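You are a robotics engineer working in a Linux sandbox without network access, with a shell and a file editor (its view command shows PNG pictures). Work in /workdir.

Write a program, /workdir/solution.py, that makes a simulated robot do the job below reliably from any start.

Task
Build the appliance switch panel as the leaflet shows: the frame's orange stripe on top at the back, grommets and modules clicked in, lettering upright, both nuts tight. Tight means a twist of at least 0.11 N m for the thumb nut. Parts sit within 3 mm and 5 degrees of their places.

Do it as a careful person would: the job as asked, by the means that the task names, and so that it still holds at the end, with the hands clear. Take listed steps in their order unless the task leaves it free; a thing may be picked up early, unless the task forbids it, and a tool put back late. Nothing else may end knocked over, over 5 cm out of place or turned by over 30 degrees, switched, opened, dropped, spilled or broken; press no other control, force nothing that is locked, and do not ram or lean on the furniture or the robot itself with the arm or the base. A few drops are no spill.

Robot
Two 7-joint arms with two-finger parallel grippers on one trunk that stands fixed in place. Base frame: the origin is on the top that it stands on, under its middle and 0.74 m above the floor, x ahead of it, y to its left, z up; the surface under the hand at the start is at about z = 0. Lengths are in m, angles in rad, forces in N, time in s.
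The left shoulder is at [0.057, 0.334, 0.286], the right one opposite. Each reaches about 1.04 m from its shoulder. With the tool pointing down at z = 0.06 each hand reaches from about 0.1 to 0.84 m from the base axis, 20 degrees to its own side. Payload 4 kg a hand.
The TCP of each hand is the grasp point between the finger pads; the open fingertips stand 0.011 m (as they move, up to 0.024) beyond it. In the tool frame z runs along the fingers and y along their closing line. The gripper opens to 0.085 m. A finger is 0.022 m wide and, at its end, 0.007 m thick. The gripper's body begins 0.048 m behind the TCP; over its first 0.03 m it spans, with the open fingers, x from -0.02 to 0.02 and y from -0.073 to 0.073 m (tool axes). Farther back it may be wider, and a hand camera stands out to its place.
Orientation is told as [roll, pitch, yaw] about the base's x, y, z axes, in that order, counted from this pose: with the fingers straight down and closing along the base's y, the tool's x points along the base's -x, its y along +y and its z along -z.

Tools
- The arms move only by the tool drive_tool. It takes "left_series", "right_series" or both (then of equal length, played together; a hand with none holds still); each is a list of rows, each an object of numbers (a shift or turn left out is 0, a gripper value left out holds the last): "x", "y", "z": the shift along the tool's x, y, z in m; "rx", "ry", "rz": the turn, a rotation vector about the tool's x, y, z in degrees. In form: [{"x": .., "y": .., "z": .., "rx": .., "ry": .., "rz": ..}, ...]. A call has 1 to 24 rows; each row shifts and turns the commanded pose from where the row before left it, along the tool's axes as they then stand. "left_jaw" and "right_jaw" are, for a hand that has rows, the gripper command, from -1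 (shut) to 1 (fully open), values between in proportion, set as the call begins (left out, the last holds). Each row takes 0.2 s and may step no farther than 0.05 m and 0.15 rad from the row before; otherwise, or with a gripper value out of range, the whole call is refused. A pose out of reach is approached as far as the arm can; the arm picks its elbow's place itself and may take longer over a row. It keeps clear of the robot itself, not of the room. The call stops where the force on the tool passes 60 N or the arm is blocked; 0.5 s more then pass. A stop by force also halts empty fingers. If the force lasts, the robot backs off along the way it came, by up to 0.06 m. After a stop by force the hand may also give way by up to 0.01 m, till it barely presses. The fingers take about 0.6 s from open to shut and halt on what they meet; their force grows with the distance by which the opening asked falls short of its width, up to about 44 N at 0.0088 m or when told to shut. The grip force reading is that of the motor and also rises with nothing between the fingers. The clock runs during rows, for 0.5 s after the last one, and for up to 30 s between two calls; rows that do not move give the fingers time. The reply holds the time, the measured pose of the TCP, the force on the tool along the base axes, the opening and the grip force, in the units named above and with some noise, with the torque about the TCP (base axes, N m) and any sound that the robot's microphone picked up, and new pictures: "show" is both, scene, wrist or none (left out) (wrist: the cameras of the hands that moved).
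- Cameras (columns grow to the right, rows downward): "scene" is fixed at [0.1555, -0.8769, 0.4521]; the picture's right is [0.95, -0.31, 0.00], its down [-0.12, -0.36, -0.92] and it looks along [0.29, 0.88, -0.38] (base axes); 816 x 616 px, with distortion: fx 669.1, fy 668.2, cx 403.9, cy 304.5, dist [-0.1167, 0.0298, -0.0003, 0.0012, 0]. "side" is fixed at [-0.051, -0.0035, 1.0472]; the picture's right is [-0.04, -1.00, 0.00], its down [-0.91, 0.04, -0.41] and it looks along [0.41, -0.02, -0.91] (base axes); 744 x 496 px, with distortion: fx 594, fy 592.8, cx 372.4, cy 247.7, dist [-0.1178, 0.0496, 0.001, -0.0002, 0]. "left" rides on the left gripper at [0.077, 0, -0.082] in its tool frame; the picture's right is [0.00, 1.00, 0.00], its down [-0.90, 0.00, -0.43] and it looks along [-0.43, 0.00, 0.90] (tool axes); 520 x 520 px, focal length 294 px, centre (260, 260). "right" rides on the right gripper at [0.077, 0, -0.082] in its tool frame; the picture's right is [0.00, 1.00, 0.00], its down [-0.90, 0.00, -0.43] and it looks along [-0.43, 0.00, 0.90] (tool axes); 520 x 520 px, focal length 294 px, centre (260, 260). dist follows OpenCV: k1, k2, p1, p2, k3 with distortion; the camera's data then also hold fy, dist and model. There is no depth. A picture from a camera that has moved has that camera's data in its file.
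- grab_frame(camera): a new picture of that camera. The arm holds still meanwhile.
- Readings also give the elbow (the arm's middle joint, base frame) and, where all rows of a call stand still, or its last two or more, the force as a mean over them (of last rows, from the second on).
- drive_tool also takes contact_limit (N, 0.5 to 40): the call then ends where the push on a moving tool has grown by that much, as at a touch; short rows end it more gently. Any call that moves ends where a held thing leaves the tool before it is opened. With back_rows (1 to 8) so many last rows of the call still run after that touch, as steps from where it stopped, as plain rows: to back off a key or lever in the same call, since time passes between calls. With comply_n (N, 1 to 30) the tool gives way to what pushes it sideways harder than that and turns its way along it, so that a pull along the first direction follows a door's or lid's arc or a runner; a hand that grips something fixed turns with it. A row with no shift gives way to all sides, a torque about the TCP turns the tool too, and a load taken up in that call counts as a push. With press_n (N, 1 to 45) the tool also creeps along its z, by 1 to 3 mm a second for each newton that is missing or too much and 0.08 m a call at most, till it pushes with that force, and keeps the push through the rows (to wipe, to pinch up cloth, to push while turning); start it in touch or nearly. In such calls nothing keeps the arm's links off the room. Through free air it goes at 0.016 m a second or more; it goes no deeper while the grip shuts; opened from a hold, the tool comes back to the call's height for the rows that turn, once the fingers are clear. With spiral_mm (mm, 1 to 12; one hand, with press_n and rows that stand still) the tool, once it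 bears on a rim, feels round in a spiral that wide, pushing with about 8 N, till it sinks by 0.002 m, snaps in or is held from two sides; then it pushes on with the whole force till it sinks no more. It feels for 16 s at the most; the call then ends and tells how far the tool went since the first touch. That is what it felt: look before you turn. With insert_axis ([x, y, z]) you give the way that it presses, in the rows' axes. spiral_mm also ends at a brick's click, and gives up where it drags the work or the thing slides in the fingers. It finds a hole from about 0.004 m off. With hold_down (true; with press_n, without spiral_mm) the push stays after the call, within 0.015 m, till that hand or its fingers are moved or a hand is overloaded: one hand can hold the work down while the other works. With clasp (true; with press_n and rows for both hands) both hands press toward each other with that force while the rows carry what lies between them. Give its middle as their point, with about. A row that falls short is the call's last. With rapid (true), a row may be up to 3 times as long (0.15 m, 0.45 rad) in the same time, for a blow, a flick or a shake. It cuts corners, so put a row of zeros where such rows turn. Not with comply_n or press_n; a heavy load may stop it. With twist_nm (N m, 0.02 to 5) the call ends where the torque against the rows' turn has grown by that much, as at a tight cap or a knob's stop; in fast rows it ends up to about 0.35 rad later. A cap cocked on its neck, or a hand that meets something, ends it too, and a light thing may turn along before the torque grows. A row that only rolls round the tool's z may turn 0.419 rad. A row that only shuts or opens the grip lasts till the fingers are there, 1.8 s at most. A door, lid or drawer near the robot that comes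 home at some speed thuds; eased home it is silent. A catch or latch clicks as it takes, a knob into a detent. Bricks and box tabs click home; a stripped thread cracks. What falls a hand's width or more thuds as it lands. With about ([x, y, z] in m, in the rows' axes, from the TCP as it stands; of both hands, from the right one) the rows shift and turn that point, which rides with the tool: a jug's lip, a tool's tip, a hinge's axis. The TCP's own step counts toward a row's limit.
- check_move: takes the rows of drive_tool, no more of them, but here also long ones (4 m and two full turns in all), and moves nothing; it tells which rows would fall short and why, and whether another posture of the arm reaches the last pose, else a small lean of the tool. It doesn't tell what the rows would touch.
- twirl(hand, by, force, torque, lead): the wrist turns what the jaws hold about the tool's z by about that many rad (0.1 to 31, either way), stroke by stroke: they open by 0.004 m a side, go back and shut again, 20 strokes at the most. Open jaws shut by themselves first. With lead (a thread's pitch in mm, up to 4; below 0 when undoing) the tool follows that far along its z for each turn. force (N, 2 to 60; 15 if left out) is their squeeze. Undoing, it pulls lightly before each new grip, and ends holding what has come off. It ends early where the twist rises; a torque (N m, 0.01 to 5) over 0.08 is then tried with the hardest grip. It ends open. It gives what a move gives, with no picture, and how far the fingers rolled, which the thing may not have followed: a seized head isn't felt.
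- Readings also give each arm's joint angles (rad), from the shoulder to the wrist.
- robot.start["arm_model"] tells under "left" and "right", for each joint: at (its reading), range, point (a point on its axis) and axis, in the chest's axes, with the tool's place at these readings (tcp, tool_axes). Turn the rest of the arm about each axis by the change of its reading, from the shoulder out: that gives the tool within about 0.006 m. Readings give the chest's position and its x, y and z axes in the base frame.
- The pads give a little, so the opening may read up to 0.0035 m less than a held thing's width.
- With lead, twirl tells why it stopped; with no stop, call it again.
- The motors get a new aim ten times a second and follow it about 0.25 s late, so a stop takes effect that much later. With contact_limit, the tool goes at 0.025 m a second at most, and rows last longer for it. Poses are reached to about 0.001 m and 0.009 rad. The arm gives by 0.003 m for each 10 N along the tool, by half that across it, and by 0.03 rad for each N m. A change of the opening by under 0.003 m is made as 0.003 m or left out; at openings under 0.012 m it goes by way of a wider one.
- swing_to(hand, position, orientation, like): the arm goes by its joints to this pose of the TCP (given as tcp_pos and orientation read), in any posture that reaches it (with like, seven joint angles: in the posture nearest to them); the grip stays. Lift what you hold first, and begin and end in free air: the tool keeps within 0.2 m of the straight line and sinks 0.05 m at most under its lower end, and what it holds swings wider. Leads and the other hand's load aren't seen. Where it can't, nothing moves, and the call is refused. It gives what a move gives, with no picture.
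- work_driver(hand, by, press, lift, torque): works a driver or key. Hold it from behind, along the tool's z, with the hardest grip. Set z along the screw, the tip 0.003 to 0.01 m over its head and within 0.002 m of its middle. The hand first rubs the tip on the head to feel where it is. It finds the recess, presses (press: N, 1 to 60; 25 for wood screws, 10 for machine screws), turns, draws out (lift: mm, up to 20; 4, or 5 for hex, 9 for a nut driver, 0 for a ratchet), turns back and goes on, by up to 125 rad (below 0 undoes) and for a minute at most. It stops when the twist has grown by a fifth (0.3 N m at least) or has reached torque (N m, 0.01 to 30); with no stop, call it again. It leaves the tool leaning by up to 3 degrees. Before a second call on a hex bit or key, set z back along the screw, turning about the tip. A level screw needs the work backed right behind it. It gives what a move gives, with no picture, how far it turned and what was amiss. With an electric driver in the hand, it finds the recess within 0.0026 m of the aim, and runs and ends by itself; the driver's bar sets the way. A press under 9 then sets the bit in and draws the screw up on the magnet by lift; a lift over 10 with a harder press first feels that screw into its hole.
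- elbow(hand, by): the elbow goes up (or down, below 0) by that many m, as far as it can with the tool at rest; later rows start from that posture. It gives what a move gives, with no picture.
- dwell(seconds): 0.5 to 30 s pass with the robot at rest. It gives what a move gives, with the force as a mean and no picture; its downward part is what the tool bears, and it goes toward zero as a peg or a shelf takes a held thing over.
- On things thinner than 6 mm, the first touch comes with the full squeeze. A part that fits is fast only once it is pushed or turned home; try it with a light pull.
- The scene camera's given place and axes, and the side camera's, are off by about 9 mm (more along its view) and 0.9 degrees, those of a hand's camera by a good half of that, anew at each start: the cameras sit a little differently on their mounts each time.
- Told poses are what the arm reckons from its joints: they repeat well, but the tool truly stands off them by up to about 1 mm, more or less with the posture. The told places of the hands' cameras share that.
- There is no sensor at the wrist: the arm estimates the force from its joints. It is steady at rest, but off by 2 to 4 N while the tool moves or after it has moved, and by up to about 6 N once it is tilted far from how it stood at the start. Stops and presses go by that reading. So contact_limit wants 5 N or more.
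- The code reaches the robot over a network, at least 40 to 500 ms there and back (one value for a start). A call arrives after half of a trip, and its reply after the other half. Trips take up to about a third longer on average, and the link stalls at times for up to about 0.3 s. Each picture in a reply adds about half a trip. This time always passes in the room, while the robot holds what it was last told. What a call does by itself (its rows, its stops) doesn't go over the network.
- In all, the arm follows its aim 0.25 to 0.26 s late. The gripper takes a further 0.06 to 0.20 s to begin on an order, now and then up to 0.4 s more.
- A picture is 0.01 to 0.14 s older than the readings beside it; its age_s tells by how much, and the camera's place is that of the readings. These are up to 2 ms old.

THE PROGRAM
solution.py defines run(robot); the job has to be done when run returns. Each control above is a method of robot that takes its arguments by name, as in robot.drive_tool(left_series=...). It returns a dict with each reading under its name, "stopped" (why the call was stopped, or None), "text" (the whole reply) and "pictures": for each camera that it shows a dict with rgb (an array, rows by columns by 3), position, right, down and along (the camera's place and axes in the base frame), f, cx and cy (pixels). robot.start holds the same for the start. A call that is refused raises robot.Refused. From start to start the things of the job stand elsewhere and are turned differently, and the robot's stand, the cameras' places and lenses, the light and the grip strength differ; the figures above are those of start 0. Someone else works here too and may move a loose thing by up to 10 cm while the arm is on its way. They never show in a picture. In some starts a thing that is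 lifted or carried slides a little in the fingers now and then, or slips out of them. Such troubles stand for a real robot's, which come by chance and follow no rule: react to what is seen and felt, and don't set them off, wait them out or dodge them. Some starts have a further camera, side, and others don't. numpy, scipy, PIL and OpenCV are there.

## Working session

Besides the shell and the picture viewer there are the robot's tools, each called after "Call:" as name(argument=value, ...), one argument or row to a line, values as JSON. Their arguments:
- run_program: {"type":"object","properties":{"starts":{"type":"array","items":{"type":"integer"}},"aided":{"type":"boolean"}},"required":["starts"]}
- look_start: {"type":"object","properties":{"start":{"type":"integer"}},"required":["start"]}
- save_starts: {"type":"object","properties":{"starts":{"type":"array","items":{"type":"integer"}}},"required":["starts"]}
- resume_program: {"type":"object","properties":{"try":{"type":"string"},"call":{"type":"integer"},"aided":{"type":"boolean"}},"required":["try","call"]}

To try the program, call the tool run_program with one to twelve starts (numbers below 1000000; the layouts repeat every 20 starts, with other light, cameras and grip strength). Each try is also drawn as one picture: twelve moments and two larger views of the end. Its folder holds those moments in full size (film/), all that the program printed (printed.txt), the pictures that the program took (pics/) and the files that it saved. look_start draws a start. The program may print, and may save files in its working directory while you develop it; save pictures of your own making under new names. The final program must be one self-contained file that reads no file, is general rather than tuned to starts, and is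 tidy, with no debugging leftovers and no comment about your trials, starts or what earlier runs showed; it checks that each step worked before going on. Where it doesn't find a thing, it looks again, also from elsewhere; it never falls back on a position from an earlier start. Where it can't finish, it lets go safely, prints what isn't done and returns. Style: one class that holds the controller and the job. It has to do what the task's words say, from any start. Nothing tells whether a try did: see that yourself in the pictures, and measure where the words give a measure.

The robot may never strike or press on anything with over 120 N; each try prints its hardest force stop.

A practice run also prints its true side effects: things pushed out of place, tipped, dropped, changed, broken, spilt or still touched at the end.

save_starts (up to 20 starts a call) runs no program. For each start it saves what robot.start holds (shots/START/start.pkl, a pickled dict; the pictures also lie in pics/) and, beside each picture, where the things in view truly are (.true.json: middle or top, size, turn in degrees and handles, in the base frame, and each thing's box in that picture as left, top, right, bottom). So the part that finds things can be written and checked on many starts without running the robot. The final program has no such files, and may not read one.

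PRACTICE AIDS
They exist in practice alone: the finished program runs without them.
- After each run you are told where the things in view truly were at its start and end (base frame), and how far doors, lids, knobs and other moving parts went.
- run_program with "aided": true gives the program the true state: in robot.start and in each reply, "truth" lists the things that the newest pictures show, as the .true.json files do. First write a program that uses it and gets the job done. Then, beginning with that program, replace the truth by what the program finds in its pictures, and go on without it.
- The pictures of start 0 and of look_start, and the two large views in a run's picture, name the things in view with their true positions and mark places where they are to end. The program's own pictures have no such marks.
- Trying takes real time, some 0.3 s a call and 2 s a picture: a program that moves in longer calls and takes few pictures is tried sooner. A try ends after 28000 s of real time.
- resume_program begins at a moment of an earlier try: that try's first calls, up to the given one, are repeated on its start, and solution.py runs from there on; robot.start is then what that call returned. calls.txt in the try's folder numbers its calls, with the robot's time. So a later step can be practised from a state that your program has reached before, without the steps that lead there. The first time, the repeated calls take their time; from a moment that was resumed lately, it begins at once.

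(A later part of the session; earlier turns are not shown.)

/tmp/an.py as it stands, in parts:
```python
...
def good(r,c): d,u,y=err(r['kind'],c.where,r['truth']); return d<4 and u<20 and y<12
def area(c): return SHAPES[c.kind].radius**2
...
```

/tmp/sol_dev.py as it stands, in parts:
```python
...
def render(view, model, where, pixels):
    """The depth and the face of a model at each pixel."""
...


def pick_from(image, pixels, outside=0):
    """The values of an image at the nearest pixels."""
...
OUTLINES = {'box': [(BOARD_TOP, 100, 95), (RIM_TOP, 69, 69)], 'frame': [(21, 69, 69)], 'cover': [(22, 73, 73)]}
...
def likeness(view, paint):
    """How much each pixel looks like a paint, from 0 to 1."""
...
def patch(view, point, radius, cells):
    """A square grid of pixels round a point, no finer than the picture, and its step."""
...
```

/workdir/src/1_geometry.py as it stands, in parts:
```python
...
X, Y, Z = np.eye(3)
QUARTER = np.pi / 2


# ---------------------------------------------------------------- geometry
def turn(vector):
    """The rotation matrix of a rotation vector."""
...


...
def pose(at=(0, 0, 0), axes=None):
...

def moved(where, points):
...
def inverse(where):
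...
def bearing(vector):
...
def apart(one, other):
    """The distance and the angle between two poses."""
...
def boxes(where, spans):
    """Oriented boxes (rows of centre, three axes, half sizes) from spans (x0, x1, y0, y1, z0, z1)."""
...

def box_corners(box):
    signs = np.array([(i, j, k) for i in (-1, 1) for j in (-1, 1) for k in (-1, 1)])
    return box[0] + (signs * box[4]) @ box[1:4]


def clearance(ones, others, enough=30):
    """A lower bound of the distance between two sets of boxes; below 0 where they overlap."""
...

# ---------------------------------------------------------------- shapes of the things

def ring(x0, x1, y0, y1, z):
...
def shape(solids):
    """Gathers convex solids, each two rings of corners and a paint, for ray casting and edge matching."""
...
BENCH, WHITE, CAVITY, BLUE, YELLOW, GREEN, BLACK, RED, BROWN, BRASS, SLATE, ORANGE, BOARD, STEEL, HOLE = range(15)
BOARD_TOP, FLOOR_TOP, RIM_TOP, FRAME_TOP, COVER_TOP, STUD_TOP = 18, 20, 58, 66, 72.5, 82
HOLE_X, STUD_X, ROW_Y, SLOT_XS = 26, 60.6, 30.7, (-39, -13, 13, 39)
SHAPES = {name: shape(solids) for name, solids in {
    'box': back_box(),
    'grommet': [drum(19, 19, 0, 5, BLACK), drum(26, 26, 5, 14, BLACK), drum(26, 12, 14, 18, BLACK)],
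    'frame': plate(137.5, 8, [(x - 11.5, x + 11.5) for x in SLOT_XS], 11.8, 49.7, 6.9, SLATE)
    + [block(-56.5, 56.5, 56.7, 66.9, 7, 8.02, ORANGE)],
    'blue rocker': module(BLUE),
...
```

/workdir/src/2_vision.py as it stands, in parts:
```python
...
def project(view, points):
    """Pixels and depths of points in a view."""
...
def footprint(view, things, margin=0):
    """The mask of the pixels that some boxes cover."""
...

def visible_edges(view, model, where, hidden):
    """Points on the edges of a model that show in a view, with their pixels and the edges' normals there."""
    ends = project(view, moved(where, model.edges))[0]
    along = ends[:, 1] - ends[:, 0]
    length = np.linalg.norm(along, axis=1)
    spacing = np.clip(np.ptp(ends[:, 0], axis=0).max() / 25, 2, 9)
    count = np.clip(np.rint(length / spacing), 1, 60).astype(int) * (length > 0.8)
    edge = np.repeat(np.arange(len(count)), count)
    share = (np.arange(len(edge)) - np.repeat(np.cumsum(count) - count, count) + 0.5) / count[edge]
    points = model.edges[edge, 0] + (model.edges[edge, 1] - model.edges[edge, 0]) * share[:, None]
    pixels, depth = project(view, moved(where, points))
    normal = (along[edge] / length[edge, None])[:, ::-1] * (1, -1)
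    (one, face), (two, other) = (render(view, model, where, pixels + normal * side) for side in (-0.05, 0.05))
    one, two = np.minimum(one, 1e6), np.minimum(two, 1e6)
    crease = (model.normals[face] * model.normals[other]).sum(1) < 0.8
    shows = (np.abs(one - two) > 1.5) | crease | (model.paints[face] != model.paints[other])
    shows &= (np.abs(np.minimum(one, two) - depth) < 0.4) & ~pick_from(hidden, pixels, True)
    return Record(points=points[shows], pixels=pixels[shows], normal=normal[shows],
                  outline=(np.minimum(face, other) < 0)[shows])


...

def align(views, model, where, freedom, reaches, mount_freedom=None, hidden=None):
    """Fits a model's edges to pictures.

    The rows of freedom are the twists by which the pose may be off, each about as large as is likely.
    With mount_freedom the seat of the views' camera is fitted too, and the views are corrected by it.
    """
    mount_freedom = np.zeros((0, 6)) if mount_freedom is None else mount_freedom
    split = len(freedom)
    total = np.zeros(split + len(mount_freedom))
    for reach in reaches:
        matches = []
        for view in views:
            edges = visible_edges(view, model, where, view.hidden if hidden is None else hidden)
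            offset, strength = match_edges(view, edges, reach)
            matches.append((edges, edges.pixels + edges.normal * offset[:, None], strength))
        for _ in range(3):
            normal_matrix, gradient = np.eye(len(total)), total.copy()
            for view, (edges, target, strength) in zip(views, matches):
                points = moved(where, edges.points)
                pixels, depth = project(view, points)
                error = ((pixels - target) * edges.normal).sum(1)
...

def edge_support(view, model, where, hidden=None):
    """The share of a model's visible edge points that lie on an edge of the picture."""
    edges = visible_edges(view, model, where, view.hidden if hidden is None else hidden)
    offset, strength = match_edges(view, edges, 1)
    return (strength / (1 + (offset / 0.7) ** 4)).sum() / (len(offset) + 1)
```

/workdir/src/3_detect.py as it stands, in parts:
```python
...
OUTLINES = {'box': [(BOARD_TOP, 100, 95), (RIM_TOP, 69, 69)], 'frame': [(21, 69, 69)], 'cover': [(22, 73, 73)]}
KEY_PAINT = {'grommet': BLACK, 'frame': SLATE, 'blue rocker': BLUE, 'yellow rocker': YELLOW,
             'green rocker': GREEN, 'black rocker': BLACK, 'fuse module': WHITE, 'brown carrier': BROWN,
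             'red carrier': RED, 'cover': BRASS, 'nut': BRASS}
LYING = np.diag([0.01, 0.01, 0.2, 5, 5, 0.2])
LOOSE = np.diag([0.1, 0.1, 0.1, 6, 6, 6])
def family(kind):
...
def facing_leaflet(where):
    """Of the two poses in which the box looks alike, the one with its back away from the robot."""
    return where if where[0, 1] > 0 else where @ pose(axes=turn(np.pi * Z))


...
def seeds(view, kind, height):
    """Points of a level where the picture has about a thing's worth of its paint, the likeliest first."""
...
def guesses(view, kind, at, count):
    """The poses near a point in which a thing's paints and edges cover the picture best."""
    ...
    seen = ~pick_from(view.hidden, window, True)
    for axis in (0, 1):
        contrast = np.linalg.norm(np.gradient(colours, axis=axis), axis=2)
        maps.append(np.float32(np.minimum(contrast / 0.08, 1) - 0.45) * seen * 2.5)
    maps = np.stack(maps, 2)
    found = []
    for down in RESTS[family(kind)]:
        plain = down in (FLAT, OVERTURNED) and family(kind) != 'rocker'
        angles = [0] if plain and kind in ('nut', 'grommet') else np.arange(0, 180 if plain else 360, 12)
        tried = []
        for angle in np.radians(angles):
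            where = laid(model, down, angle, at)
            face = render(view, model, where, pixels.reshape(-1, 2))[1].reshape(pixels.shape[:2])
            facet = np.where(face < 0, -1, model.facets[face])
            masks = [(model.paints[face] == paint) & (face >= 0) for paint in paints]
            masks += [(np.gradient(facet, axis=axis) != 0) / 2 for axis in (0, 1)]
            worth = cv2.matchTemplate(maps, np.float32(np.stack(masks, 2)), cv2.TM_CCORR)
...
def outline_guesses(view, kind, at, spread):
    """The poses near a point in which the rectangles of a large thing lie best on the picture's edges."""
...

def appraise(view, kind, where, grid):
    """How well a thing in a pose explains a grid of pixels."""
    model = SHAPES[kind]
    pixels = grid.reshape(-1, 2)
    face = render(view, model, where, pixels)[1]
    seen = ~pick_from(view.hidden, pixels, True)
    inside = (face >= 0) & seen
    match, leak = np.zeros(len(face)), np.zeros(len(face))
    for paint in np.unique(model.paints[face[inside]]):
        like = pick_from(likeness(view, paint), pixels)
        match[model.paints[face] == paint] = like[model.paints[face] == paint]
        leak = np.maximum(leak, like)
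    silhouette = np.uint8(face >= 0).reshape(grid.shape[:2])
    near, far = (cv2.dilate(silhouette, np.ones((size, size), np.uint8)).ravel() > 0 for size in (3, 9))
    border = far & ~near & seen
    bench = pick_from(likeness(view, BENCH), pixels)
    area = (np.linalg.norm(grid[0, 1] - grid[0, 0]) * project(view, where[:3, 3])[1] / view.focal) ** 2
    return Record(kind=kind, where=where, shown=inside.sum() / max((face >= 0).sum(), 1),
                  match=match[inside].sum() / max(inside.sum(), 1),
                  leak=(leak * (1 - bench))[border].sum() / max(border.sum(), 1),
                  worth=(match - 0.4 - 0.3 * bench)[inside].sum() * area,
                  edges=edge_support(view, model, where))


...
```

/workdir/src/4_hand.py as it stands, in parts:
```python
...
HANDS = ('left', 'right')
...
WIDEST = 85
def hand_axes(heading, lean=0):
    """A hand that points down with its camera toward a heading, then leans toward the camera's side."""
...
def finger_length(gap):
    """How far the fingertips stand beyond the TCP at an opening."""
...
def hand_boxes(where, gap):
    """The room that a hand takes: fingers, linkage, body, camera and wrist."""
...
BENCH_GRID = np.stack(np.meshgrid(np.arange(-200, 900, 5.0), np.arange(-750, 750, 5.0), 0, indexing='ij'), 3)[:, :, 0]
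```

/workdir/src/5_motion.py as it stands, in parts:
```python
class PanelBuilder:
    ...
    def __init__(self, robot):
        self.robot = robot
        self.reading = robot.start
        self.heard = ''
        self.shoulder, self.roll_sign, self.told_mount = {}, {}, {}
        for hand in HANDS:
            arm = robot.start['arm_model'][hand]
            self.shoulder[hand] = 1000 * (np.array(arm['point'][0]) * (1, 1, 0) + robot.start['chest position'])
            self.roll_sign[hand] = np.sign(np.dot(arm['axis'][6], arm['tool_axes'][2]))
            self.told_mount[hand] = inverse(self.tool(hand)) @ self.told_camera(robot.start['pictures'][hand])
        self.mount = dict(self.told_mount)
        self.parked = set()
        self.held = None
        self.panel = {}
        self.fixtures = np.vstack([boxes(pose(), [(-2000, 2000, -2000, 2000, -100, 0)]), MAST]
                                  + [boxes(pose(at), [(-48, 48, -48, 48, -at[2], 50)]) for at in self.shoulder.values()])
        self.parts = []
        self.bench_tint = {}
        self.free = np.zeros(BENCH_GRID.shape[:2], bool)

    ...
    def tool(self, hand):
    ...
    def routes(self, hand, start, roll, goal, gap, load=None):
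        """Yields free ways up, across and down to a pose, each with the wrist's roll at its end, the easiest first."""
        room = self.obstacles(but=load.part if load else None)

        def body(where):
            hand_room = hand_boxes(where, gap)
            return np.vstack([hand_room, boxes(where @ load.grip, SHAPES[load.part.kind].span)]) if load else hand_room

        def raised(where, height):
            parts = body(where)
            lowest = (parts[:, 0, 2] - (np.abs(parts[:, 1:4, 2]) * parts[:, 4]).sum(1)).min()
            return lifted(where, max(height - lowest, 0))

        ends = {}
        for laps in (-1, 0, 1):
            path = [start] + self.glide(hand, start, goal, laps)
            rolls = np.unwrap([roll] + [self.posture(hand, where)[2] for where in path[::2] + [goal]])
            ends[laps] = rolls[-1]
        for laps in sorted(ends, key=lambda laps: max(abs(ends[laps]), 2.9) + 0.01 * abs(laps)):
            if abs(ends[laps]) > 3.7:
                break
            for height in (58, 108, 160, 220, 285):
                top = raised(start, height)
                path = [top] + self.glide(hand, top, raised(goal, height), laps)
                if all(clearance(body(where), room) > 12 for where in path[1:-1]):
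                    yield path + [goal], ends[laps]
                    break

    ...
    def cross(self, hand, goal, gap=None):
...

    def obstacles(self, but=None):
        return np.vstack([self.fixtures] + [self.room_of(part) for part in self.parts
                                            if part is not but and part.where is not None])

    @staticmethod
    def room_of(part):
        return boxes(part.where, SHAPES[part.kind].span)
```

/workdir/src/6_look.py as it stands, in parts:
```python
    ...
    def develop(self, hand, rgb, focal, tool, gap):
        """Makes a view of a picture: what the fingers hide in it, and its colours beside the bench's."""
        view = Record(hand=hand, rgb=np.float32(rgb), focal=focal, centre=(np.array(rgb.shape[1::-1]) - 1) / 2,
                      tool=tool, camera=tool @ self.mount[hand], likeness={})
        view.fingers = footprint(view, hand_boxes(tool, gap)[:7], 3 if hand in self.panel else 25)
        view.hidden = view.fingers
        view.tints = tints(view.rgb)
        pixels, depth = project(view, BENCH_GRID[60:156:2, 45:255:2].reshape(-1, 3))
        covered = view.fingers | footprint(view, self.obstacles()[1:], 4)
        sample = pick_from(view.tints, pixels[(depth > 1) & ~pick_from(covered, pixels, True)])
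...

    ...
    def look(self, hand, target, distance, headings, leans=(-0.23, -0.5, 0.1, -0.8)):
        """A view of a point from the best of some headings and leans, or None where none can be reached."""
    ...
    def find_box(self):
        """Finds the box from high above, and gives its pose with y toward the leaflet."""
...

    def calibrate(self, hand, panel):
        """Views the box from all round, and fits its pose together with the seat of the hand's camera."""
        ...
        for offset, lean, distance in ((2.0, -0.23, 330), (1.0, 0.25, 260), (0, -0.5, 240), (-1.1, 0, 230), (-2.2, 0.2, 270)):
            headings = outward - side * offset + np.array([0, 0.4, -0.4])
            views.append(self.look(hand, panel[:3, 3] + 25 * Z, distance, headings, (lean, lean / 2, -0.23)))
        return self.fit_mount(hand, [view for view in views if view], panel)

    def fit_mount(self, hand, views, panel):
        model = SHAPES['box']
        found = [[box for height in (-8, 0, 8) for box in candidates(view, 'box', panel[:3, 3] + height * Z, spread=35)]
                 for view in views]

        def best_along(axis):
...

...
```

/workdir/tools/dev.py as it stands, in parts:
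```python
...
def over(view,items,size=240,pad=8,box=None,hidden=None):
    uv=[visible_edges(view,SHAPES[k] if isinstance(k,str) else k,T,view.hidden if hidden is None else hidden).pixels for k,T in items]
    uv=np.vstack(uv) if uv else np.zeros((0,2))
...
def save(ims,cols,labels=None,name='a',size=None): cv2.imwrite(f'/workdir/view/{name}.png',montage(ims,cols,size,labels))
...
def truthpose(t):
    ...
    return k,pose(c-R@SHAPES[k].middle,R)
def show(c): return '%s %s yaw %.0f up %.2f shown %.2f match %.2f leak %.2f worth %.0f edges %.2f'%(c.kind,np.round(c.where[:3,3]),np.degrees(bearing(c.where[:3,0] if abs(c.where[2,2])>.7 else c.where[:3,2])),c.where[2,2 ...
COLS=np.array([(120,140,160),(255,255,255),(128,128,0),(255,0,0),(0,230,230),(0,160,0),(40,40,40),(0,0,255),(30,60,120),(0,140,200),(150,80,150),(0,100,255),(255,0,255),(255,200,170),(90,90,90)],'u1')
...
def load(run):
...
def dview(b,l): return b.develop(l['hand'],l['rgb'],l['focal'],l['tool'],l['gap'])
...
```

```bash
cd /workdir; export OMP_NUM_THREADS=1; cat > /tmp/a.py <<'E'
__name__='x'
exec(open('/tmp/an.py').read())
f=lambda c:c.edges+0.15*c.worth/area(c)
L={r:load(r) for r in {r['run'] for r in R}}
ims=[];lab=[]
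for kind in ('grommet','red carrier','brown carrier','blue rocker','yellow rocker','green rocker','black rocker','fuse module','nut'):
    G=[];F=[]
    for r in R:
        if r['kind']!=kind: continue
        c=max(r['C'],key=f)
        if c.shown<0.85: continue
        T=[truthpose(t) for t in L[r['run']][1]['truth']]
        p=moved(c.where,SHAPES[kind].middle)
        if kind=='nut': tr=abs(r['q'][0])<150 and 100<r['q'][1]<230 and c.match>0.5 and all(np.linalg.norm((moved(W,SHAPES[k].middle)-p)[:2])>25 for k,W in T)
        else: tr=r['truth'] is not None and good(r,c)
        near=min((np.linalg.norm((moved(W,SHAPES[k].middle)-p)[:2])-(85 if k in OUTLINES else 15),k) for k,W in T)
        if tr: G.append([c.edges,c.match,c.leak,c.worth/area(c),f(c)])
        elif r['truth'] is None: F.append((f(c),c,r,near))
    G=np.array(G); print(kind,len(G),'q2',np.percentile(G,2,0),'q10',np.percentile(G,10,0),'q50',np.percentile(G,50,0),'q95',np.percentile(G,95,0)[2])
    F.sort(key=lambda a:-a[0]); F=[x for x in F if x[1].match>0.45 and not(x[3][0]<0 and x[3][1] in OUTLINES)]
    for s,c,r,near in F[:4]:
        print('    F',np.array([c.edges,c.match,c.leak,c.worth/area(c),s]),'dep %.0f'%r['dep'],near[1] if near[0]<0 else '',r['q'].round()[:2])
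        b,D=L[r['run']]; v=dview(b,D['log'][r['i']]); ims.append(over(v,[(kind,c.where)],size=180,pad=15)); lab.append(kind[:9]+' %.2f'%s)
save(ims,10,lab)
E
python3 /tmp/a.py
```

```text
grommet 102 q2 [0.81 0.78 0.   1.01 1.01] q10 [0.87 0.83 0.   1.39 1.09] q50 [0.93 0.91 0.   1.73 1.18] q95 0.04024440795810713
    F [0.59 0.8  0.29 1.34 0.79] dep 399  [-335.  109.]
    F [0.75 0.48 0.04 0.13 0.77] dep 324 fuse module [-294.  -99.]
    F [0.64 0.68 0.23 0.82 0.76] dep 339  [-288.   91.]
    F [0.63 0.68 0.24 0.82 0.76] dep 338  [-280.   76.]
red carrier 54 q2 [0.61 0.76 0.01 0.49 0.74] q10 [0.68 0.86 0.01 0.67 0.81] q50 [0.76 0.91 0.02 0.95 0.91] q95 0.14249326205046411
    F [0.85 0.5  0.   0.12 0.87] dep 319 brown carrier [-28. 182.]
    F [0.82 0.5  0.   0.19 0.85] dep 213 brown carrier [-20. 148.]
    F [0.81 0.52 0.   0.13 0.83] dep 312 brown carrier [-67. 180.]
    F [0.77 0.53 0.01 0.2  0.8 ] dep 180 brown carrier [-25. 148.]
brown carrier 68 q2 [0.53 0.45 0.   0.02 0.56] q10 [0.63 0.57 0.   0.22 0.71] q50 [0.75 0.83 0.   0.71 0.86] q95 0.09902654628032588
blue rocker 31 q2 [0.63 0.79 0.01 0.84 0.8 ] q10 [0.71 0.87 0.01 0.92 0.85] q50 [0.77 0.92 0.05 1.05 0.92] q95 0.11707735416476973
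    F [0.8  0.89 0.05 1.11 0.97] dep 257 black rocker [-294.  203.]
    F [0.87 0.65 0.14 0.46 0.94] dep 129 black rocker [-316.  102.]
    F [0.83 0.76 0.   0.69 0.94] dep 311 black rocker [-300.  214.]
    F [0.82 0.78 0.05 0.65 0.92] dep 307 black rocker [-305.  110.]
yellow rocker 22 q2 [0.44 0.7  0.   0.65 0.57] q10 [0.66 0.7  0.01 0.66 0.76] q50 [0.76 0.87 0.02 0.89 0.93] q95 0.08513632472174779
    F [0.4  0.66 0.25 0.5  0.47] dep 304  [213.  85.]
    F [0.39 0.53 0.03 0.03 0.4 ] dep 353  [-94. 131.]
    F [0.37 0.51 0.21 0.12 0.39] dep 248  [309.  75.]
    F [ 0.34  0.49  0.18 -0.03  0.34] dep 352  [212.  87.]
green rocker 42 q2 [0.57 0.75 0.   0.69 0.74] q10 [0.62 0.83 0.01 0.81 0.76] q50 [0.74 0.92 0.03 1.08 0.91] q95 0.07395923405780995
    F [0.84 0.6  0.02 0.34 0.9 ] dep 217 yellow rocker [-308.  156.]
    F [0.72 0.79 0.02 0.68 0.82] dep 210 fuse module [-252.  -25.]
    F [0.43 0.8  0.12 0.63 0.53] dep 287 fuse module [-203.   15.]
    F [0.43 0.83 0.29 0.62 0.52] dep 195 fuse module [-111.  -50.]
black rocker 25 q2 [0.46 0.71 0.   0.53 0.62] q10 [0.61 0.77 0.   0.65 0.75] q50 [0.76 0.87 0.04 0.96 0.89] q95 0.14540934395215435
    F [0.81 0.94 0.   0.91 0.95] dep 252 black rocker [-280.  183.]
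    F [0.86 0.57 0.03 0.33 0.9 ] dep 333 green rocker [-169.  101.]
    F [0.78 0.77 0.   0.78 0.89] dep 352 yellow rocker [-363.   80.]
    F [0.76 0.74 0.01 0.61 0.85] dep 147 yellow rocker [-342.   90.]
fuse module 118 q2 [0.38 0.74 0.   0.55 0.58] q10 [0.59 0.82 0.   0.83 0.74] q50 [0.73 0.95 0.03 1.12 0.9 ] q95 0.21790032196820777
    F [0.93 0.68 0.05 0.47 1.  ] dep 296 green rocker [-131.  124.]
    F [0.92 0.69 0.02 0.47 0.99] dep 300 yellow rocker [-343.  173.]
    F [0.9  0.7  0.01 0.48 0.97] dep 298 green rocker [-130.  124.]
    F [0.81 0.95 0.12 1.04 0.97] dep 310 black rocker [-299.   97.]
nut 82 q2 [0.78 0.77 0.   0.88 0.95] q10 [0.82 0.82 0.   0.94 0.99] q50 [0.89 0.9  0.   1.07 1.05] q95 0.023097659642537724
    F [0.76 0.75 0.15 0.67 0.86] dep 342  [322.  -8.]
    F [0.73 0.7  0.22 0.71 0.84] dep 229  [321. -39.]
    F [0.75 0.61 0.16 0.39 0.81] dep 334  [322. -48.]
    F [0.73 0.65 0.19 0.52 0.81] dep 307  [319. -38.]
```

```bash
cd /workdir; export OMP_NUM_THREADS=1; cat > /tmp/a.py <<'E'
__name__='x'
exec(open('/tmp/an.py').read())
f=lambda c:c.edges+0.15*c.worth/area(c)
L={r:load(r) for r in {r['run'] for r in R}}
from collections import defaultdict
S=defaultdict(list); V={}
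for r in R:
    if r['truth'] is None or r['kind']=='grommet': continue
    c=max(r['C'],key=f)
    if c.shown<0.85 or not good(r,c): continue
    b,D=L[r['run']]; key=(r['run'],r['i'])
    if key not in V: V={key:dview(b,D['log'][r['i']])}
    v=V[key]; car='carrier' in c.kind; m=SHAPES[c.kind if car else 'blue rocker' if 'rocker' in c.kind else 'fuse module']
    px=patch(v,moved(c.where,m.middle),m.radius,60)[0].reshape(-1,2); face=render(v,m,c.where,px)[1]
    head=(face>=0)&~pick_from(v.hidden,px,True)&((m.paints[face]!=WHITE) if car else (m.owner[face]>=2))
    if head.sum()<60: continue
    S[c.kind,r['run']].append(np.r_[[pick_from(likeness(v,p),px[head]).mean() for p in ((RED,BROWN) if car else (BLUE,YELLOW,GREEN,BLACK,WHITE))],np.median(pick_from(v.tints,px[head])-v.bench,0)])
for k in sorted(S):
    A=np.array(S[k]); i={'red':0,'brown':1,'blue':0,'yellow':1,'green':2,'black':3,'fuse':4}[k[0].split()[0]]; Lk=A[:,:-3]
    print(k,len(A),Lk.mean(0),'min margin %.2f'%(Lk[:,i]-np.delete(Lk,i,1).max(1)).min(),A[:,-3:].mean(0))
E
python3 /tmp/a.py
```

```text
('black rocker', '009_start1') 4 [0.55 0.03 0.07 0.84 0.3 ] min margin 0.16 [-0.8  -0.28 -0.04]
('black rocker', '010_start11') 5 [0.43 0.03 0.1  0.53 0.45] min margin -0.62 [-0.67 -0.22 -0.03]
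('black rocker', '010_start14') 8 [0.43 0.03 0.09 0.76 0.45] min margin 0.08 [-0.77 -0.22 -0.03]
('black rocker', '010_start7') 6 [0.4  0.03 0.09 0.84 0.3 ] min margin 0.35 [-0.97 -0.23 -0.04]
('black rocker', '010_start9') 2 [0.46 0.03 0.09 0.81 0.4 ] min margin 0.19 [-0.79 -0.23 -0.03]
('blue rocker', '009_start1') 8 [0.94 0.   0.   0.01 0.01] min margin 0.89 [-0.37 -1.02 -0.09]
('blue rocker', '010_start11') 8 [0.92 0.   0.   0.02 0.02] min margin 0.86 [-0.3  -0.98 -0.09]
('blue rocker', '010_start14') 7 [0.96 0.   0.   0.01 0.01] min margin 0.92 [-0.4  -1.07 -0.09]
('blue rocker', '010_start7') 6 [0.95 0.   0.   0.01 0.  ] min margin 0.93 [-0.42 -1.1  -0.09]
('blue rocker', '010_start9') 2 [0.95 0.   0.   0.04 0.01] min margin 0.88 [-0.62 -1.04 -0.09]
('brown carrier', '009_start1') 14 [0.4 0.8] min margin 0.17 [-0.68  0.25 -0.05]
('brown carrier', '010_start11') 15 [0.37 0.73] min margin 0.14 [-0.67  0.22 -0.05]
('brown carrier', '010_start14') 7 [0.42 0.88] min margin 0.39 [-0.68  0.34 -0.05]
('brown carrier', '010_start7') 17 [0.38 0.81] min margin 0.25 [-0.7   0.29 -0.04]
('brown carrier', '010_start9') 15 [0.38 0.77] min margin 0.16 [-0.61  0.24 -0.04]
('fuse module', '009_start1') 22 [0.22 0.04 0.09 0.15 0.89] min margin 0.43 [ 0.23 -0.1  -0.03]
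('fuse module', '010_start11') 24 [0.2  0.04 0.1  0.15 0.83] min margin 0.28 [ 0.14 -0.1  -0.02]
('fuse module', '010_start14') 25 [0.22 0.04 0.09 0.16 0.88] min margin 0.34 [ 0.19 -0.13 -0.03]
('fuse module', '010_start7') 29 [0.21 0.04 0.09 0.14 0.89] min margin 0.40 [ 0.2  -0.14 -0.03]
('fuse module', '010_start9') 18 [0.18 0.04 0.09 0.09 0.88] min margin 0.55 [ 0.32 -0.1  -0.03]
('green rocker', '009_start1') 9 [0.01 0.   0.92 0.   0.  ] min margin 0.85 [-0.5  -0.4   0.48]
('green rocker', '010_start11') 8 [0.02 0.   0.87 0.   0.  ] min margin 0.67 [-0.63 -0.36  0.47]
('green rocker', '010_start14') 11 [0.02 0.   0.91 0.   0.01] min margin 0.78 [-0.47 -0.36  0.46]
('green rocker', '010_start7') 8 [0.01 0.   0.9  0.   0.  ] min margin 0.81 [-0.4  -0.36  0.45]
('green rocker', '010_start9') 6 [0.02 0.   0.9  0.   0.01] min margin 0.78 [-0.59 -0.38  0.47]
('red carrier', '009_start1') 15 [0.92 0.04] min margin 0.82 [-0.59  0.68 -0.37]
('red carrier', '010_start11') 12 [0.9  0.06] min margin 0.63 [-0.51  0.75 -0.4 ]
('red carrier', '010_start14') 11 [0.92 0.03] min margin 0.73 [-0.58  0.69 -0.39]
('red carrier', '010_start7') 12 [0.92 0.04] min margin 0.83 [-0.67  0.67 -0.37]
('red carrier', '010_start9') 4 [0.89 0.07] min margin 0.79 [-0.62  0.71 -0.37]
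('yellow rocker', '009_start1') 5 [0.01 0.81 0.   0.   0.01] min margin 0.59 [-0.39  1.26  0.48]
('yellow rocker', '010_start11') 5 [0.   0.86 0.   0.   0.  ] min margin 0.66 [-0.41  1.13  0.42]
('yellow rocker', '010_start14') 3 [0.01 0.68 0.   0.   0.  ] min margin 0.63 [-0.53  0.94  0.31]
('yellow rocker', '010_start7') 5 [0.   0.76 0.   0.   0.  ] min margin 0.59 [-0.38  1.08  0.41]
('yellow rocker', '010_start9') 4 [0.01 0.86 0.   0.   0.  ] min margin 0.80 [-0.19  1.26  0.51]
```

```bash
cd /workdir; export OMP_NUM_THREADS=1; python3 - <<'E'
s=open('src/1_geometry.py').read()
s=s.replace('''# ---------------------------------------------------------------- shapes of the things
''','''def in_the_way(things, eye, points):
    """Those boxes that stand between an eye and some of the points."""
    start = np.einsum('jlk,jk->jl', things[:, 1:4], eye - things[:, 0])
    way = np.einsum('jlk,ik->ijl', things[:, 1:4], points - eye) + 1e-9
    shares = (np.stack([-things[:, 4], things[:, 4]])[:, None] - start) / way
    return things[(shares.min(0).max(2).clip(0) < shares.max(0).min(2).clip(None, 0.97)).any(0)]


# ---------------------------------------------------------------- shapes of the things
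''')
s=s.replace("QUARTER = np.pi / 2\n","QUARTER = np.pi / 2\nHALF_TURN = np.diag([-1.0, -1, 1, 1])\n")
open('src/1_geometry.py','w').write(s)

s=open('src/2_vision.py').read()
s=s.replace("def visible_edges(view, model, where, hidden):",'''def masked(view, things):
    """The same view with what some boxes cover left out."""
    return Record(**{**vars(view), 'hidden': view.hidden | footprint(view, things, 1)})


def visible_edges(view, model, where):''')
s=s.replace("~pick_from(hidden, pixels, True)","~pick_from(view.hidden, pixels, True)")
s=s.replace("""    return Record(points=points[shows], pixels=pixels[shows], normal=normal[shows],
                  outline=(np.minimum(face, other) < 0)[shows])""","    return Record(points=points[shows], pixels=pixels[shows], normal=normal[shows])")
s=s.replace("mount_freedom=None, hidden=None):","mount_freedom=None):").replace("visible_edges(view, model, where, view.hidden if hidden is None else hidden)","visible_edges(view, model, where)")
s=s.replace("def edge_support(view, model, where, hidden=None):","def edge_support(view, model, where):")
s=s.replace("""    shows = (np.abs(one""","""    shows = (np.abs(one""")
s=s.replace("""    edge = np.repeat(np.arange(len(count)), count)
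""","""    count[0] = max(count[0], 1)
    edge = np.repeat(np.arange(len(count)), count)
""").replace("(along[edge] / length[edge, None])","(along[edge] / np.maximum(length[edge, None], 1e-6))")
open('src/2_vision.py','w').write(s)

s=open('src/3_detect.py').read()
s=s.replace("where @ pose(axes=turn(np.pi * Z))","where @ HALF_TURN")
a=s.index("def appraise(")
s=s[:a]+'''def appraise(view, kind, where):
    """How well a thing in a pose explains a view."""
    model = SHAPES[kind]
    middle = moved(where, model.middle)
    grid, step = patch(view, middle, model.radius * 1.2, 80)
    pixels = grid.reshape(-1, 2)
    face = render(view, model, where, pixels)[1]
    seen = ~pick_from(view.hidden, pixels, True)
    inside = (face >= 0) & seen
    match, leak = np.zeros(len(face)), np.zeros(len(face))
    for paint in np.unique(model.paints[face[inside]]):
        like = pick_from(likeness(view, paint), pixels)
        match[model.paints[face] == paint] = like[model.paints[face] == paint]
        leak = np.maximum(leak, like)
    silhouette = np.uint8(face >= 0).reshape(grid.shape[:2])
    near, far = (cv2.dilate(silhouette, np.ones((size, size), np.uint8)).ravel() > 0 for size in (3, 9))
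    border = far & ~near & seen
    bench = pick_from(likeness(view, BENCH), pixels)
    depth = project(view, middle)[1]
    worth = (match - 0.4 - 0.3 * bench)[inside].sum() * (step * depth / view.focal / model.radius) ** 2
    head = inside & (model.owner[face] >= 2 if family(kind) in ('rocker', 'module') else model.paints[face] != WHITE)
    found = Record(kind=kind, where=where, middle=middle, depth=depth, head=pixels[head], worth=worth,
                   shown=inside.sum() / max((face >= 0).sum(), 1), match=match[inside].sum() / max(inside.sum(), 1),
                   leak=(leak * (1 - bench))[border].sum() / max(border.sum(), 1), edges=edge_support(view, model, where))
    found.score = found.edges + 0.15 * worth
    found.sound = found.match > 0.5 and found.edges - 0.5 * found.leak > (0.7 if kind in ROUND else 0.5)
    return found


def refit(view, kind, where):
    """A thing fitted to the edges near a pose, and appraised."""
    if kind in OUTLINES:
        freedom, reaches = LYING + np.diag([0, 0, 0, 0, 0, 6]) if kind == 'box' else LOOSE, (4, 3, 2, 1.5, 1, 1)
    else:
        size = view.focal / project(view, where[:3, 3])[1]
        freedom, reaches = LYING, (np.clip(2.5 * size, 2.5, 6), 2, 1.5, 1)
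    return appraise(view, kind, align([view], SHAPES[kind], where, freedom, reaches))


def candidates(view, kind, at, spread=45):
    """A thing's likely poses over a point, fitted and appraised."""
    tried = outline_guesses(view, kind, at, spread) if kind in OUTLINES else guesses(view, kind, at, 8)
    return [refit(view, kind, where) for where in tried]


def best_of(findings):
    return max(findings, key=lambda found: found.score, default=None)


def look_alikes(kind):
    """The kinds that differ from a kind by little more than their colour, itself among them."""
    return next((kinds for kinds in (ROCKERS + ['fuse module'], CARRIERS) if kind in kinds), [kind])
'''
s=s.replace("LYING = np.diag","""ROCKERS = ['blue rocker', 'yellow rocker', 'green rocker', 'black rocker']
CARRIERS = ['brown carrier', 'red carrier']
ROUND, HANDED = ('grommet', 'nut'), ROCKERS + ['frame']
LYING = np.diag""",1)
s=s.replace("kind in ('nut', 'grommet')","kind in ROUND")
s=s.replace("""KEY_PAINT = {'grommet': BLACK, 'frame': SLATE, 'blue rocker': BLUE, 'yellow rocker': YELLOW,
             'green rocker': GREEN, 'black rocker': BLACK, 'fuse module': WHITE, 'brown carrier': BROWN,
             'red carrier': RED, 'cover': BRASS, 'nut': BRASS}""","""KEY_PAINT = {'frame': SLATE, 'cover': BRASS, 'yellow rocker': YELLOW, 'green rocker': GREEN, 'blue rocker': BLUE,
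             'black rocker': BLACK, 'fuse module': WHITE, 'brown carrier': BROWN, 'red carrier': RED,
             'grommet': BLACK, 'nut': BRASS}""")
open('src/3_detect.py','w').write(s)

s=open('src/5_motion.py').read()
s=s.replace("""        self.parts = []
""","""        self.parts, self.fitted, self.refused = [], [], set()
""")
a=s.index("    def obstacles(")
s=s[:a]+'''    def obstacles(self, but=None):
        return np.vstack([self.fixtures] + [self.room_of(part) for part in self.parts + self.fitted if part is not but])

    @staticmethod
    def room_of(part):
        return boxes(part.where, SHAPES[part.kind].span)
'''
s=s.replace("room = self.obstacles(but=load.part if load else None)","room = self.obstacles()")
s=s.replace("boxes(where @ load.grip, SHAPES[load.part.kind].span)","boxes(where @ inverse(load.grip), SHAPES[load.kind].span)")
open('src/5_motion.py','w').write(s)

s=open('src/6_look.py').read()
s=s.replace("""        view.fingers = footprint(view, hand_boxes(tool, gap)[:7], 3 if hand in self.panel else 25)
        view.hidden = view.fingers
""","""        view.hidden = footprint(view, hand_boxes(tool, gap)[:7], 3 if hand in self.panel else 25)
""").replace("covered = view.fingers |","covered = view.hidden |")
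s=s.replace("""        return self.fit_mount(hand, [view for view in views if view], panel)
""","""        views = [view for view in views if view]
        if not self.fit_mount(hand, views, panel):
            return []
        return [self.develop(hand, view.rgb, view.focal, view.tool, WIDEST) for view in views]
""")
s=s.replace("def calibrate(self, hand, panel):","def calibrate(self, hand, panel, shift):").replace("headings = outward - side * offset + np.array","headings = outward - side * offset + shift + np.array")
s=s.replace("        model = SHAPES['box']\n        found = [[","        model = SHAPES['box']\n        if len(views) < 3:\n            return False\n        found = [[")
open('src/6_look.py','w').write(s)

s=open('src/4_hand.py').read()
s+='''

# The panel as the leaflet shows it, step by step: each part's kind and its seat in the panel's axes.
STEPS = ([('grommet', (x, 0, 15)) for x in (-HOLE_X, HOLE_X)] + [('frame', (0, 0, RIM_TOP))]
         + [(kind, (x, ROW_Y, 44)) for kind, x in zip(ROCKERS, SLOT_XS)]
         + [('fuse module', (x, -ROW_Y, 44)) for x in SLOT_XS]
         + [(kind, (x, -ROW_Y, 60.5)) for kind, x in zip(CARRIERS * 2, SLOT_XS)]
         + [('cover', (0, 0, COVER_TOP - 11))] + [('nut', (x, 0, COVER_TOP)) for x in (-STUD_X, STUD_X)])
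# The room that the box and the leaflet's stand take, in the panel's axes.
PANEL_ROOM = np.vstack([
    boxes(pose(), [(-100, 100, -95, 95, 0, BOARD_TOP)] + [span for side in (-1, 1) for span in (
        (side * 67.8, side * 70, -70, 70, 0, RIM_TOP), (-70, 70, side * 67.8, side * 70, 0, RIM_TOP),
        (side * 55, side * 68, -6, 6, RIM_TOP - 3, RIM_TOP), (side * 58, side * 63.2, -2.6, 2.6, RIM_TOP, STUD_TOP))]),
    boxes(pose((0, 237, 0), turn(-0.61 * X)), [(-280, 225, 0, 150, 0, 330)])])
# Points of the bench to look at for parts, in the panel's axes.
LOOKOUTS = [(-370, 120), (-320, -140), (-130, 130), (-90, -190), (90, -190), (130, 130), (320, -140), (350, 120)]

# The grip in which a part is fitted: the width between the pads, and the fingertips' height on the part.
SEAT_GRIPS = {'grommet': (26, 7), 'frame': (55, 1), 'rocker': (34, 25.5), 'module': (34, 25.5),
              'carrier': (24, 21), 'cover': (26, 6.5), 'nut': (15, 9.5)}
# The grip in which a part is stood up or shifted: its widths along x and y, and the height at which it is held.
WAISTS = {'grommet': (26, 26, 11), 'rocker': (25, 42, 22), 'module': (25, 42, 22), 'carrier': (12, 24, 18),
          'nut': (15, 15, 12)}
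PLAY = 9


def seat_grips(kind):
    """The hand's poses on a part, in the part's axes, in which it can be fitted."""
    width, tip = SEAT_GRIPS[family(kind)]
    for heading in (-QUARTER, QUARTER) if kind == 'frame' else (0, np.pi):
        for row in (-ROW_Y, ROW_Y) if kind == 'frame' else (0,):
            for lean in (0, -0.14, 0.14, -0.3, 0.3) if kind in OUTLINES else (0,):
                axes = hand_axes(heading, lean)
                at = np.array([0, row, tip + 7 * abs(lean)]) - axes[:, 2] * finger_length(width)
                yield pose(at, axes), width, 14 * abs(lean)


def waist_grips(kind, where):
    """The hand's poses on a part, in the part's axes, in which it can be taken up from how it lies."""
    *widths, height = WAISTS[family(kind)]
    waist = moved(where, height * Z)
    over = waist[2] - moved(where, SHAPES[kind].corners)[:, 2].min()
    for axis, width in zip(where[:3, :2].T, widths):
        if abs(axis[2]) < 0.3:
            for heading in bearing(axis) + np.array([-QUARTER, QUARTER]):
                for lean in (0, -0.35, 0.35, 0.52, -0.7, -1.0):
                    axes = hand_axes(heading, lean)
                    depth = min((over - 2.5 - 11 * abs(np.sin(lean))) / np.cos(lean), 7)
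                    at = waist - axes[:, 2] * (finger_length(width) - depth)
                    yield inverse(where) @ pose(at, axes), width, abs(lean) + max(3 - depth, 0) / 2


def pad_freedom(tool, where, gap):
    """The twists by which a part can be off between the pads."""
    lever = where[:3, 3] - moved(tool, (finger_length(gap) - 5) * Z)
    turns = tool[:3, :3].T * np.array([[0.015], [0.06], [0.008]])
    shifts = tool[:3, :3].T * np.array([[3], [0.5], [1.2]])
    return np.vstack([np.c_[turns, np.cross(turns, lever)], np.c_[0 * shifts, shifts]])


class Setback(Exception):
    """A step went wrong and may be tried again."""
'''
open('src/4_hand.py','w').write(s)
E
cat > src/7_map.py <<'E'

    # ------------------------------------------------------------ the map of the bench

    def survey(self):
        """Finds the box, calibrates both cameras on it and finds the parts."""
        panel = self.find_box()
        self.fixtures = np.vstack([self.fixtures, placed_boxes(panel, PANEL_ROOM)])
        for hand in HANDS[::-1]:
            views = self.calibrate(hand, panel, 0) or self.calibrate(hand, panel, 0.5)
            if not views:
                raise RuntimeError(f'the {hand} camera could not be matched with the box')
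            for view in views:
                self.observe(view)
        self.search(lambda: not any(map(self.missing, KEY_PAINT)))

    def missing(self, kind):
        """How many parts of a kind are neither fitted, nor held, nor on the map."""
        known = self.parts + self.fitted + [self.held] * bool(self.held)
        return sum(step[0] == kind for step in STEPS) - sum(part.kind == kind for part in known)

    def search(self, found, first=()):
        """Looks over the bench, then once more from other sides, until a condition is met."""
        panel = self.panel['left']
        lookouts = [moved(panel, np.array([x, y, 0.0])) for x, y in LOOKOUTS]
        along = bearing(panel[:3, 0])
        for distance, headings in ((320, (0, np.pi, -QUARTER)), (260, (QUARTER, 2.4, 0.7, -2.4, -0.7))):
            for target in list(first) + lookouts:
                for hand in sorted(HANDS, key=lambda hand: abs(np.linalg.norm(target - self.shoulder[hand]) - 400)):
                    if found():
                        return True
                    view = self.look(hand, target, distance, along + np.array(headings))
                    if view:
                        self.observe(view)
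                        break
        return found()

    def observe(self, view):
        """Brings the map up to date with a view."""
        for part in list(self.parts):
            self.review(view, part)
        for kind in KEY_PAINT:
            if any(self.missing(other) > 0 for other in look_alikes(kind)):
                self.discover(view, kind)
        pixels, depth = project(view, BENCH_GRID)
        self.free |= (pick_from(likeness(view, BENCH) * ~view.hidden, pixels) > 0.6) & (depth > 1) & (depth < 450)

    def unblocked(self, view, kind, where, but=None):
        """A view without the things that stand in front of a part."""
        corners = box_corners(boxes(where, SHAPES[kind].span)[0])
        return masked(view, in_the_way(self.obstacles(but), view.camera[:3, 3], corners))

    def review(self, view, part, closely=False):
        """Checks a part of the map against a view, and tells whether it was seen."""
        model = SHAPES[part.kind]
        middle = moved(part.where, model.middle)
        pixel, depth = project(view, middle)
        if not 60 < depth < 430 or np.abs(pixel - view.centre).max() > view.centre[0]:
            return False
        view = self.unblocked(view, part.kind, part.where, part)
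        expected = appraise(view, part.kind, part.where)
        if expected.shown < (0.35 if part.kind in OUTLINES else 0.6):
            return False
        found = refit(view, part.kind, part.where)
        if not found.sound or closely and part.kind not in OUTLINES:
            at = middle * (1, 1, 0) + part.level * Z
            others = [other for other in candidates(view, part.kind, at) if other.score > found.score + 0.03
                      and np.linalg.norm(other.middle - middle) < 0.8 * model.radius + 8 and other.shown > 0.5]
            found = best_of([found] + others)
        if not found.sound:
            part.doubts += (expected.shown > 0.8) * (1 + (found.match < 0.45))
            if part.doubts > 1:
                self.parts = [other for other in self.parts if other is not part]
            return False
        distance, angle = apart(found.where, part.where)
        if found.depth < part.depth * 1.1 or closely or distance > 5 and found.shown > 0.85:
            part.where, part.depth = found.where, found.depth
            part.sense *= angle < 0.5
        part.doubts = 0
        self.identify(view, part, found)
        return True

    def discover(self, view, kind, level=0):
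        """Adds the parts of a kind that a view shows and the map lacks."""
        model = SHAPES[kind]
        for at in seeds(masked(view, self.obstacles()[1:]), kind, level)[:2 if kind in OUTLINES else 6]:
            if project(view, at)[1] > 430 or np.linalg.norm(at - self.panel[view.hand][:3, 3]) > 620:
                continue
            clear = self.unblocked(view, kind, pose(at))
            found = best_of(candidates(clear, kind, at))
            if found and found.sound and found.shown > (0.7 if kind in OUTLINES else 0.8):
                core = boxes(found.where, model.middle[:, None] + (model.span - model.middle[:, None]) * 0.6)
                if clearance(core, self.obstacles()[1:]) > 0:
                    part = Record(kind=kind, where=found.where, depth=found.depth, level=level, doubts=0, sense=0,
                                  votes=dict.fromkeys(look_alikes(kind), 0) | {kind: 0.01})
                    self.identify(clear, part, found)
                    self.parts.append(part)

    @staticmethod
    def identify(view, part, found):
        """Adds what a view says about a part's colour and about which way round it is."""
        weight = (150 / found.depth) ** 2
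        if len(found.head) > 30:
            for kind in part.votes:
                like = pick_from(likeness(view, KEY_PAINT[kind]), found.head).mean()
                part.votes[kind] += like * weight * min(len(found.head) / 400, 1)
            part.kind = max(part.votes, key=part.votes.get)
        if part.kind in HANDED:
            same, other = (appraise(view, part.kind, where).score for where in (found.where, found.where @ HALF_TURN))
            part.sense += (same - other) * weight
            if part.sense < 0:
                part.where, part.sense = part.where @ HALF_TURN, -part.sense
E
python3 - <<'E'
s=open('/workdir/src/1_geometry.py').read()
s=s.replace('''def box_corners(''','''def placed_boxes(where, things):
    return np.concatenate([moved(where, things[:, :1]), things[:, 1:4] @ where[:3, :3].T, things[:, 4:]], 1)


def box_corners(''')
open('/workdir/src/1_geometry.py','w').write(s)
s=open('/workdir/tools/dev.py').read()
s=s.replace(",T,view.hidden if hidden is None else hidden).pixels",",T).pixels").replace("worth %.0f","worth %.2f")
open('/workdir/tools/dev.py','w').write(s)
E
cat > /tmp/mp.py <<'E'
exec(open('/workdir/tools/dev.py').read())
def err(kind,W,T):
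    m=SHAPES[kind].middle; d=np.linalg.norm((moved(W,m)-moved(T,m))[:2]); up=np.degrees(np.arccos(np.clip(W[:3,2]@T[:3,2],-1,1)))
    yy=0 if kind in('nut','grommet') else np.degrees(np.arccos(np.clip(W[:3,1]@T[:3,1] if kind in HANDED else abs(W[:3,1]@T[:3,1]),-1,1)))
    return np.array([d,up,yy])
def report(b,T):
    out=[]
    for p in b.parts:
        c=moved(p.where,SHAPES[p.kind].middle); d,k,W=min(((np.linalg.norm(c-moved(W,SHAPES[k].middle)),k,W) for k,W in T),key=lambda a:a[0])
        e=err(k,p.where,W)
        if d>20: out.append('EXTRA %s %s'%(p.kind,moved(inverse(b.panel['left']),c).round()))
        elif k!=p.kind or e[0]>3 or e[1]>14 or e[2]>6: out.append('%s as %s %s s%.2f'%(k,p.kind,e.round(),p.sense))
    print('   missing',{k:b.missing(k) for k in KEY_PAINT if b.missing(k)},'; '.join(out))
for run in sys.argv[1:]:
    b,D=load(run); b.fixtures=np.vstack([b.fixtures,placed_boxes(b.panel['right'],PANEL_ROOM)]); T=[truthpose(t) for t in D['truth']]
    for tag in ('cal','survey','hover'):
        t=time.time(); n=0
        for l in D['log'][1:]:
            if (l['tag'] if l['tag'] in('cal','survey') else 'hover')==tag: b.observe(dview(b,l)); n+=1
        print(run,tag,n,'%.1fs'%(time.time()-t)); report(b,T)
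        if tag=='survey': pickle.dump((b.parts,b.free),open('/tmp/map_%s.pkl'%run,'wb'))
E
(python3 /tmp/mp.py 009_start1 010_start9 010_start7 > /tmp/e1.txt 2>&1 & sleep 2; python3 /tmp/mp.py 010_start14 010_start11 > /tmp/e2.txt 2>&1; wait); cat /tmp/e1.txt /tmp/e2.txt
```

```text
009_start1 cal 10 63.8s
   missing {'frame': 1, 'cover': 1, 'yellow rocker': 1, 'fuse module': 2, 'brown carrier': 1} green rocker as green rocker [  2.   0. 180.] s0.05; EXTRA nut [-82. 131.   9.]; EXTRA nut [ 63. 121.   9.]
009_start1 survey 8 35.8s
   missing {} green rocker as green rocker [  2.   0. 180.] s0.08; EXTRA nut [-82. 131.   9.]; EXTRA nut [ 63. 121.   9.]; yellow rocker as yellow rocker [  1.   0. 180.] s0.02
009_start1 hover 16 2.1s
   missing {} green rocker as green rocker [  1.   0. 180.] s0.29; EXTRA nut [-84. 132.   9.]; EXTRA nut [ 64. 121.   9.]; yellow rocker as yellow rocker [  1.   0. 180.] s0.23
010_start9 cal 10 66.5s
   missing {'frame': 1, 'cover': 1, 'yellow rocker': 1, 'black rocker': 1, 'fuse module': 1, 'red carrier': 2} green rocker as green rocker [  2.   0. 180.] s0.05; fuse module as fuse module [3. 1. 0.] s0.00; fuse module as fuse module [3. 1. 1.] s0.00; EXTRA nut [ 17. 135.   9.]; EXTRA nut [ 70. 152.   9.]; blue rocker as blue rocker [  3.   1. 179.] s0.01
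010_start9 survey 8 43.4s
   missing {'black rocker': 1, 'fuse module': -1, 'brown carrier': 1} green rocker as green rocker [  2.   0. 180.] s0.08; fuse module as fuse module [3. 1. 1.] s0.00; EXTRA nut [ 17. 135.   9.]; EXTRA nut [ 73. 154.   9.]; blue rocker as blue rocker [  1.   0. 180.] s0.04; black rocker as fuse module [  1.   0. 179.] s0.00
010_start9 hover 11 27.3s
   missing {'brown carrier': 1} green rocker as green rocker [  1.   1. 180.] s0.30; EXTRA nut [ 16. 136.   9.]; EXTRA nut [ 75. 154.   9.]; blue rocker as blue rocker [  1.   0. 180.] s0.04
010_start7 cal 10 53.2s
   missing {'frame': 1, 'cover': 1} EXTRA nut [ 89. 173.   9.]; EXTRA nut [-112.  178.    9.]; yellow rocker as yellow rocker [  2.   1. 179.] s0.01; black rocker as black rocker [ 7.  4. 90.] s0.00
010_start7 survey 8 2.5s
   missing {} EXTRA nut [ 89. 173.   9.]; EXTRA nut [-112.  178.    9.]; yellow rocker as yellow rocker [  0.   0. 180.] s0.03; black rocker as black rocker [  1.   0. 180.] s0.01
010_start7 hover 15 2.5s
   missing {} EXTRA nut [ 90. 173.   9.]; EXTRA nut [-113.  180.    9.]; yellow rocker as yellow rocker [  0.   1. 179.] s0.22; black rocker as black rocker [  1.   0. 180.] s0.20; frame as frame [1. 8. 6.] s0.07
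010_start14 cal 10 66.5s
   missing {'frame': 1, 'cover': 1, 'yellow rocker': 1, 'fuse module': 1, 'brown carrier': 1, 'red carrier': 1} green rocker as green rocker [  1.   1. 179.] s0.22; red carrier as red carrier [ 8. 90. 90.] s0.00; EXTRA nut [-40. 141.   9.]; EXTRA nut [ 20. 198.   9.]; blue rocker as blue rocker [  2.   1. 179.] s0.04
010_start14 survey 8 34.6s
   missing {'brown carrier': 1} green rocker as green rocker [  1.   1. 179.] s0.26; EXTRA nut [-40. 141.   9.]; EXTRA nut [ 20. 198.   9.]; blue rocker as blue rocker [  1.   0. 180.] s0.08; frame as frame [1. 8. 8.] s0.04; yellow rocker as yellow rocker [  1.   0. 180.] s0.04
010_start14 hover 16 7.4s
   missing {'brown carrier': 1} green rocker as green rocker [  1.   0. 180.] s0.57; EXTRA nut [-38. 140.   9.]; EXTRA nut [ 21. 198.   9.]; blue rocker as blue rocker [  0.   0. 180.] s0.51; frame as frame [1. 8. 8.] s0.07; yellow rocker as yellow rocker [  0.   0. 180.] s0.24
010_start11 cal 10 72.1s
   missing {'frame': 1, 'yellow rocker': 1, 'brown carrier': 1} blue rocker as blue rocker [4. 0. 1.] s0.06; EXTRA nut [-91. 158.   9.]; EXTRA nut [ 63. 185.   9.]; green rocker as green rocker [  1.   1. 179.] s0.03; black rocker as black rocker [ 7.  4. 90.] s0.00; fuse module as fuse module [3. 1. 1.] s0.00
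010_start11 survey 8 46.9s
   missing {'black rocker': 1, 'fuse module': -1} blue rocker as blue rocker [3. 0. 0.] s0.06; EXTRA nut [-91. 158.   9.]; EXTRA nut [ 63. 185.   9.]; green rocker as green rocker [  1.   1. 179.] s0.06; black rocker as fuse module [  1.   1. 179.] s0.00; yellow rocker as yellow rocker [  1.   0. 180.] s0.02
010_start11 hover 16 51.3s
   missing {'black rocker': 1, 'fuse module': -1} EXTRA nut [-93. 157.   9.]; EXTRA nut [ 64. 187.   9.]; green rocker as green rocker [  0.   0. 180.] s0.26; black rocker as fuse module [  1.   0. 180.] s0.00; yellow rocker as yellow rocker [  1.   1. 179.] s0.32
```

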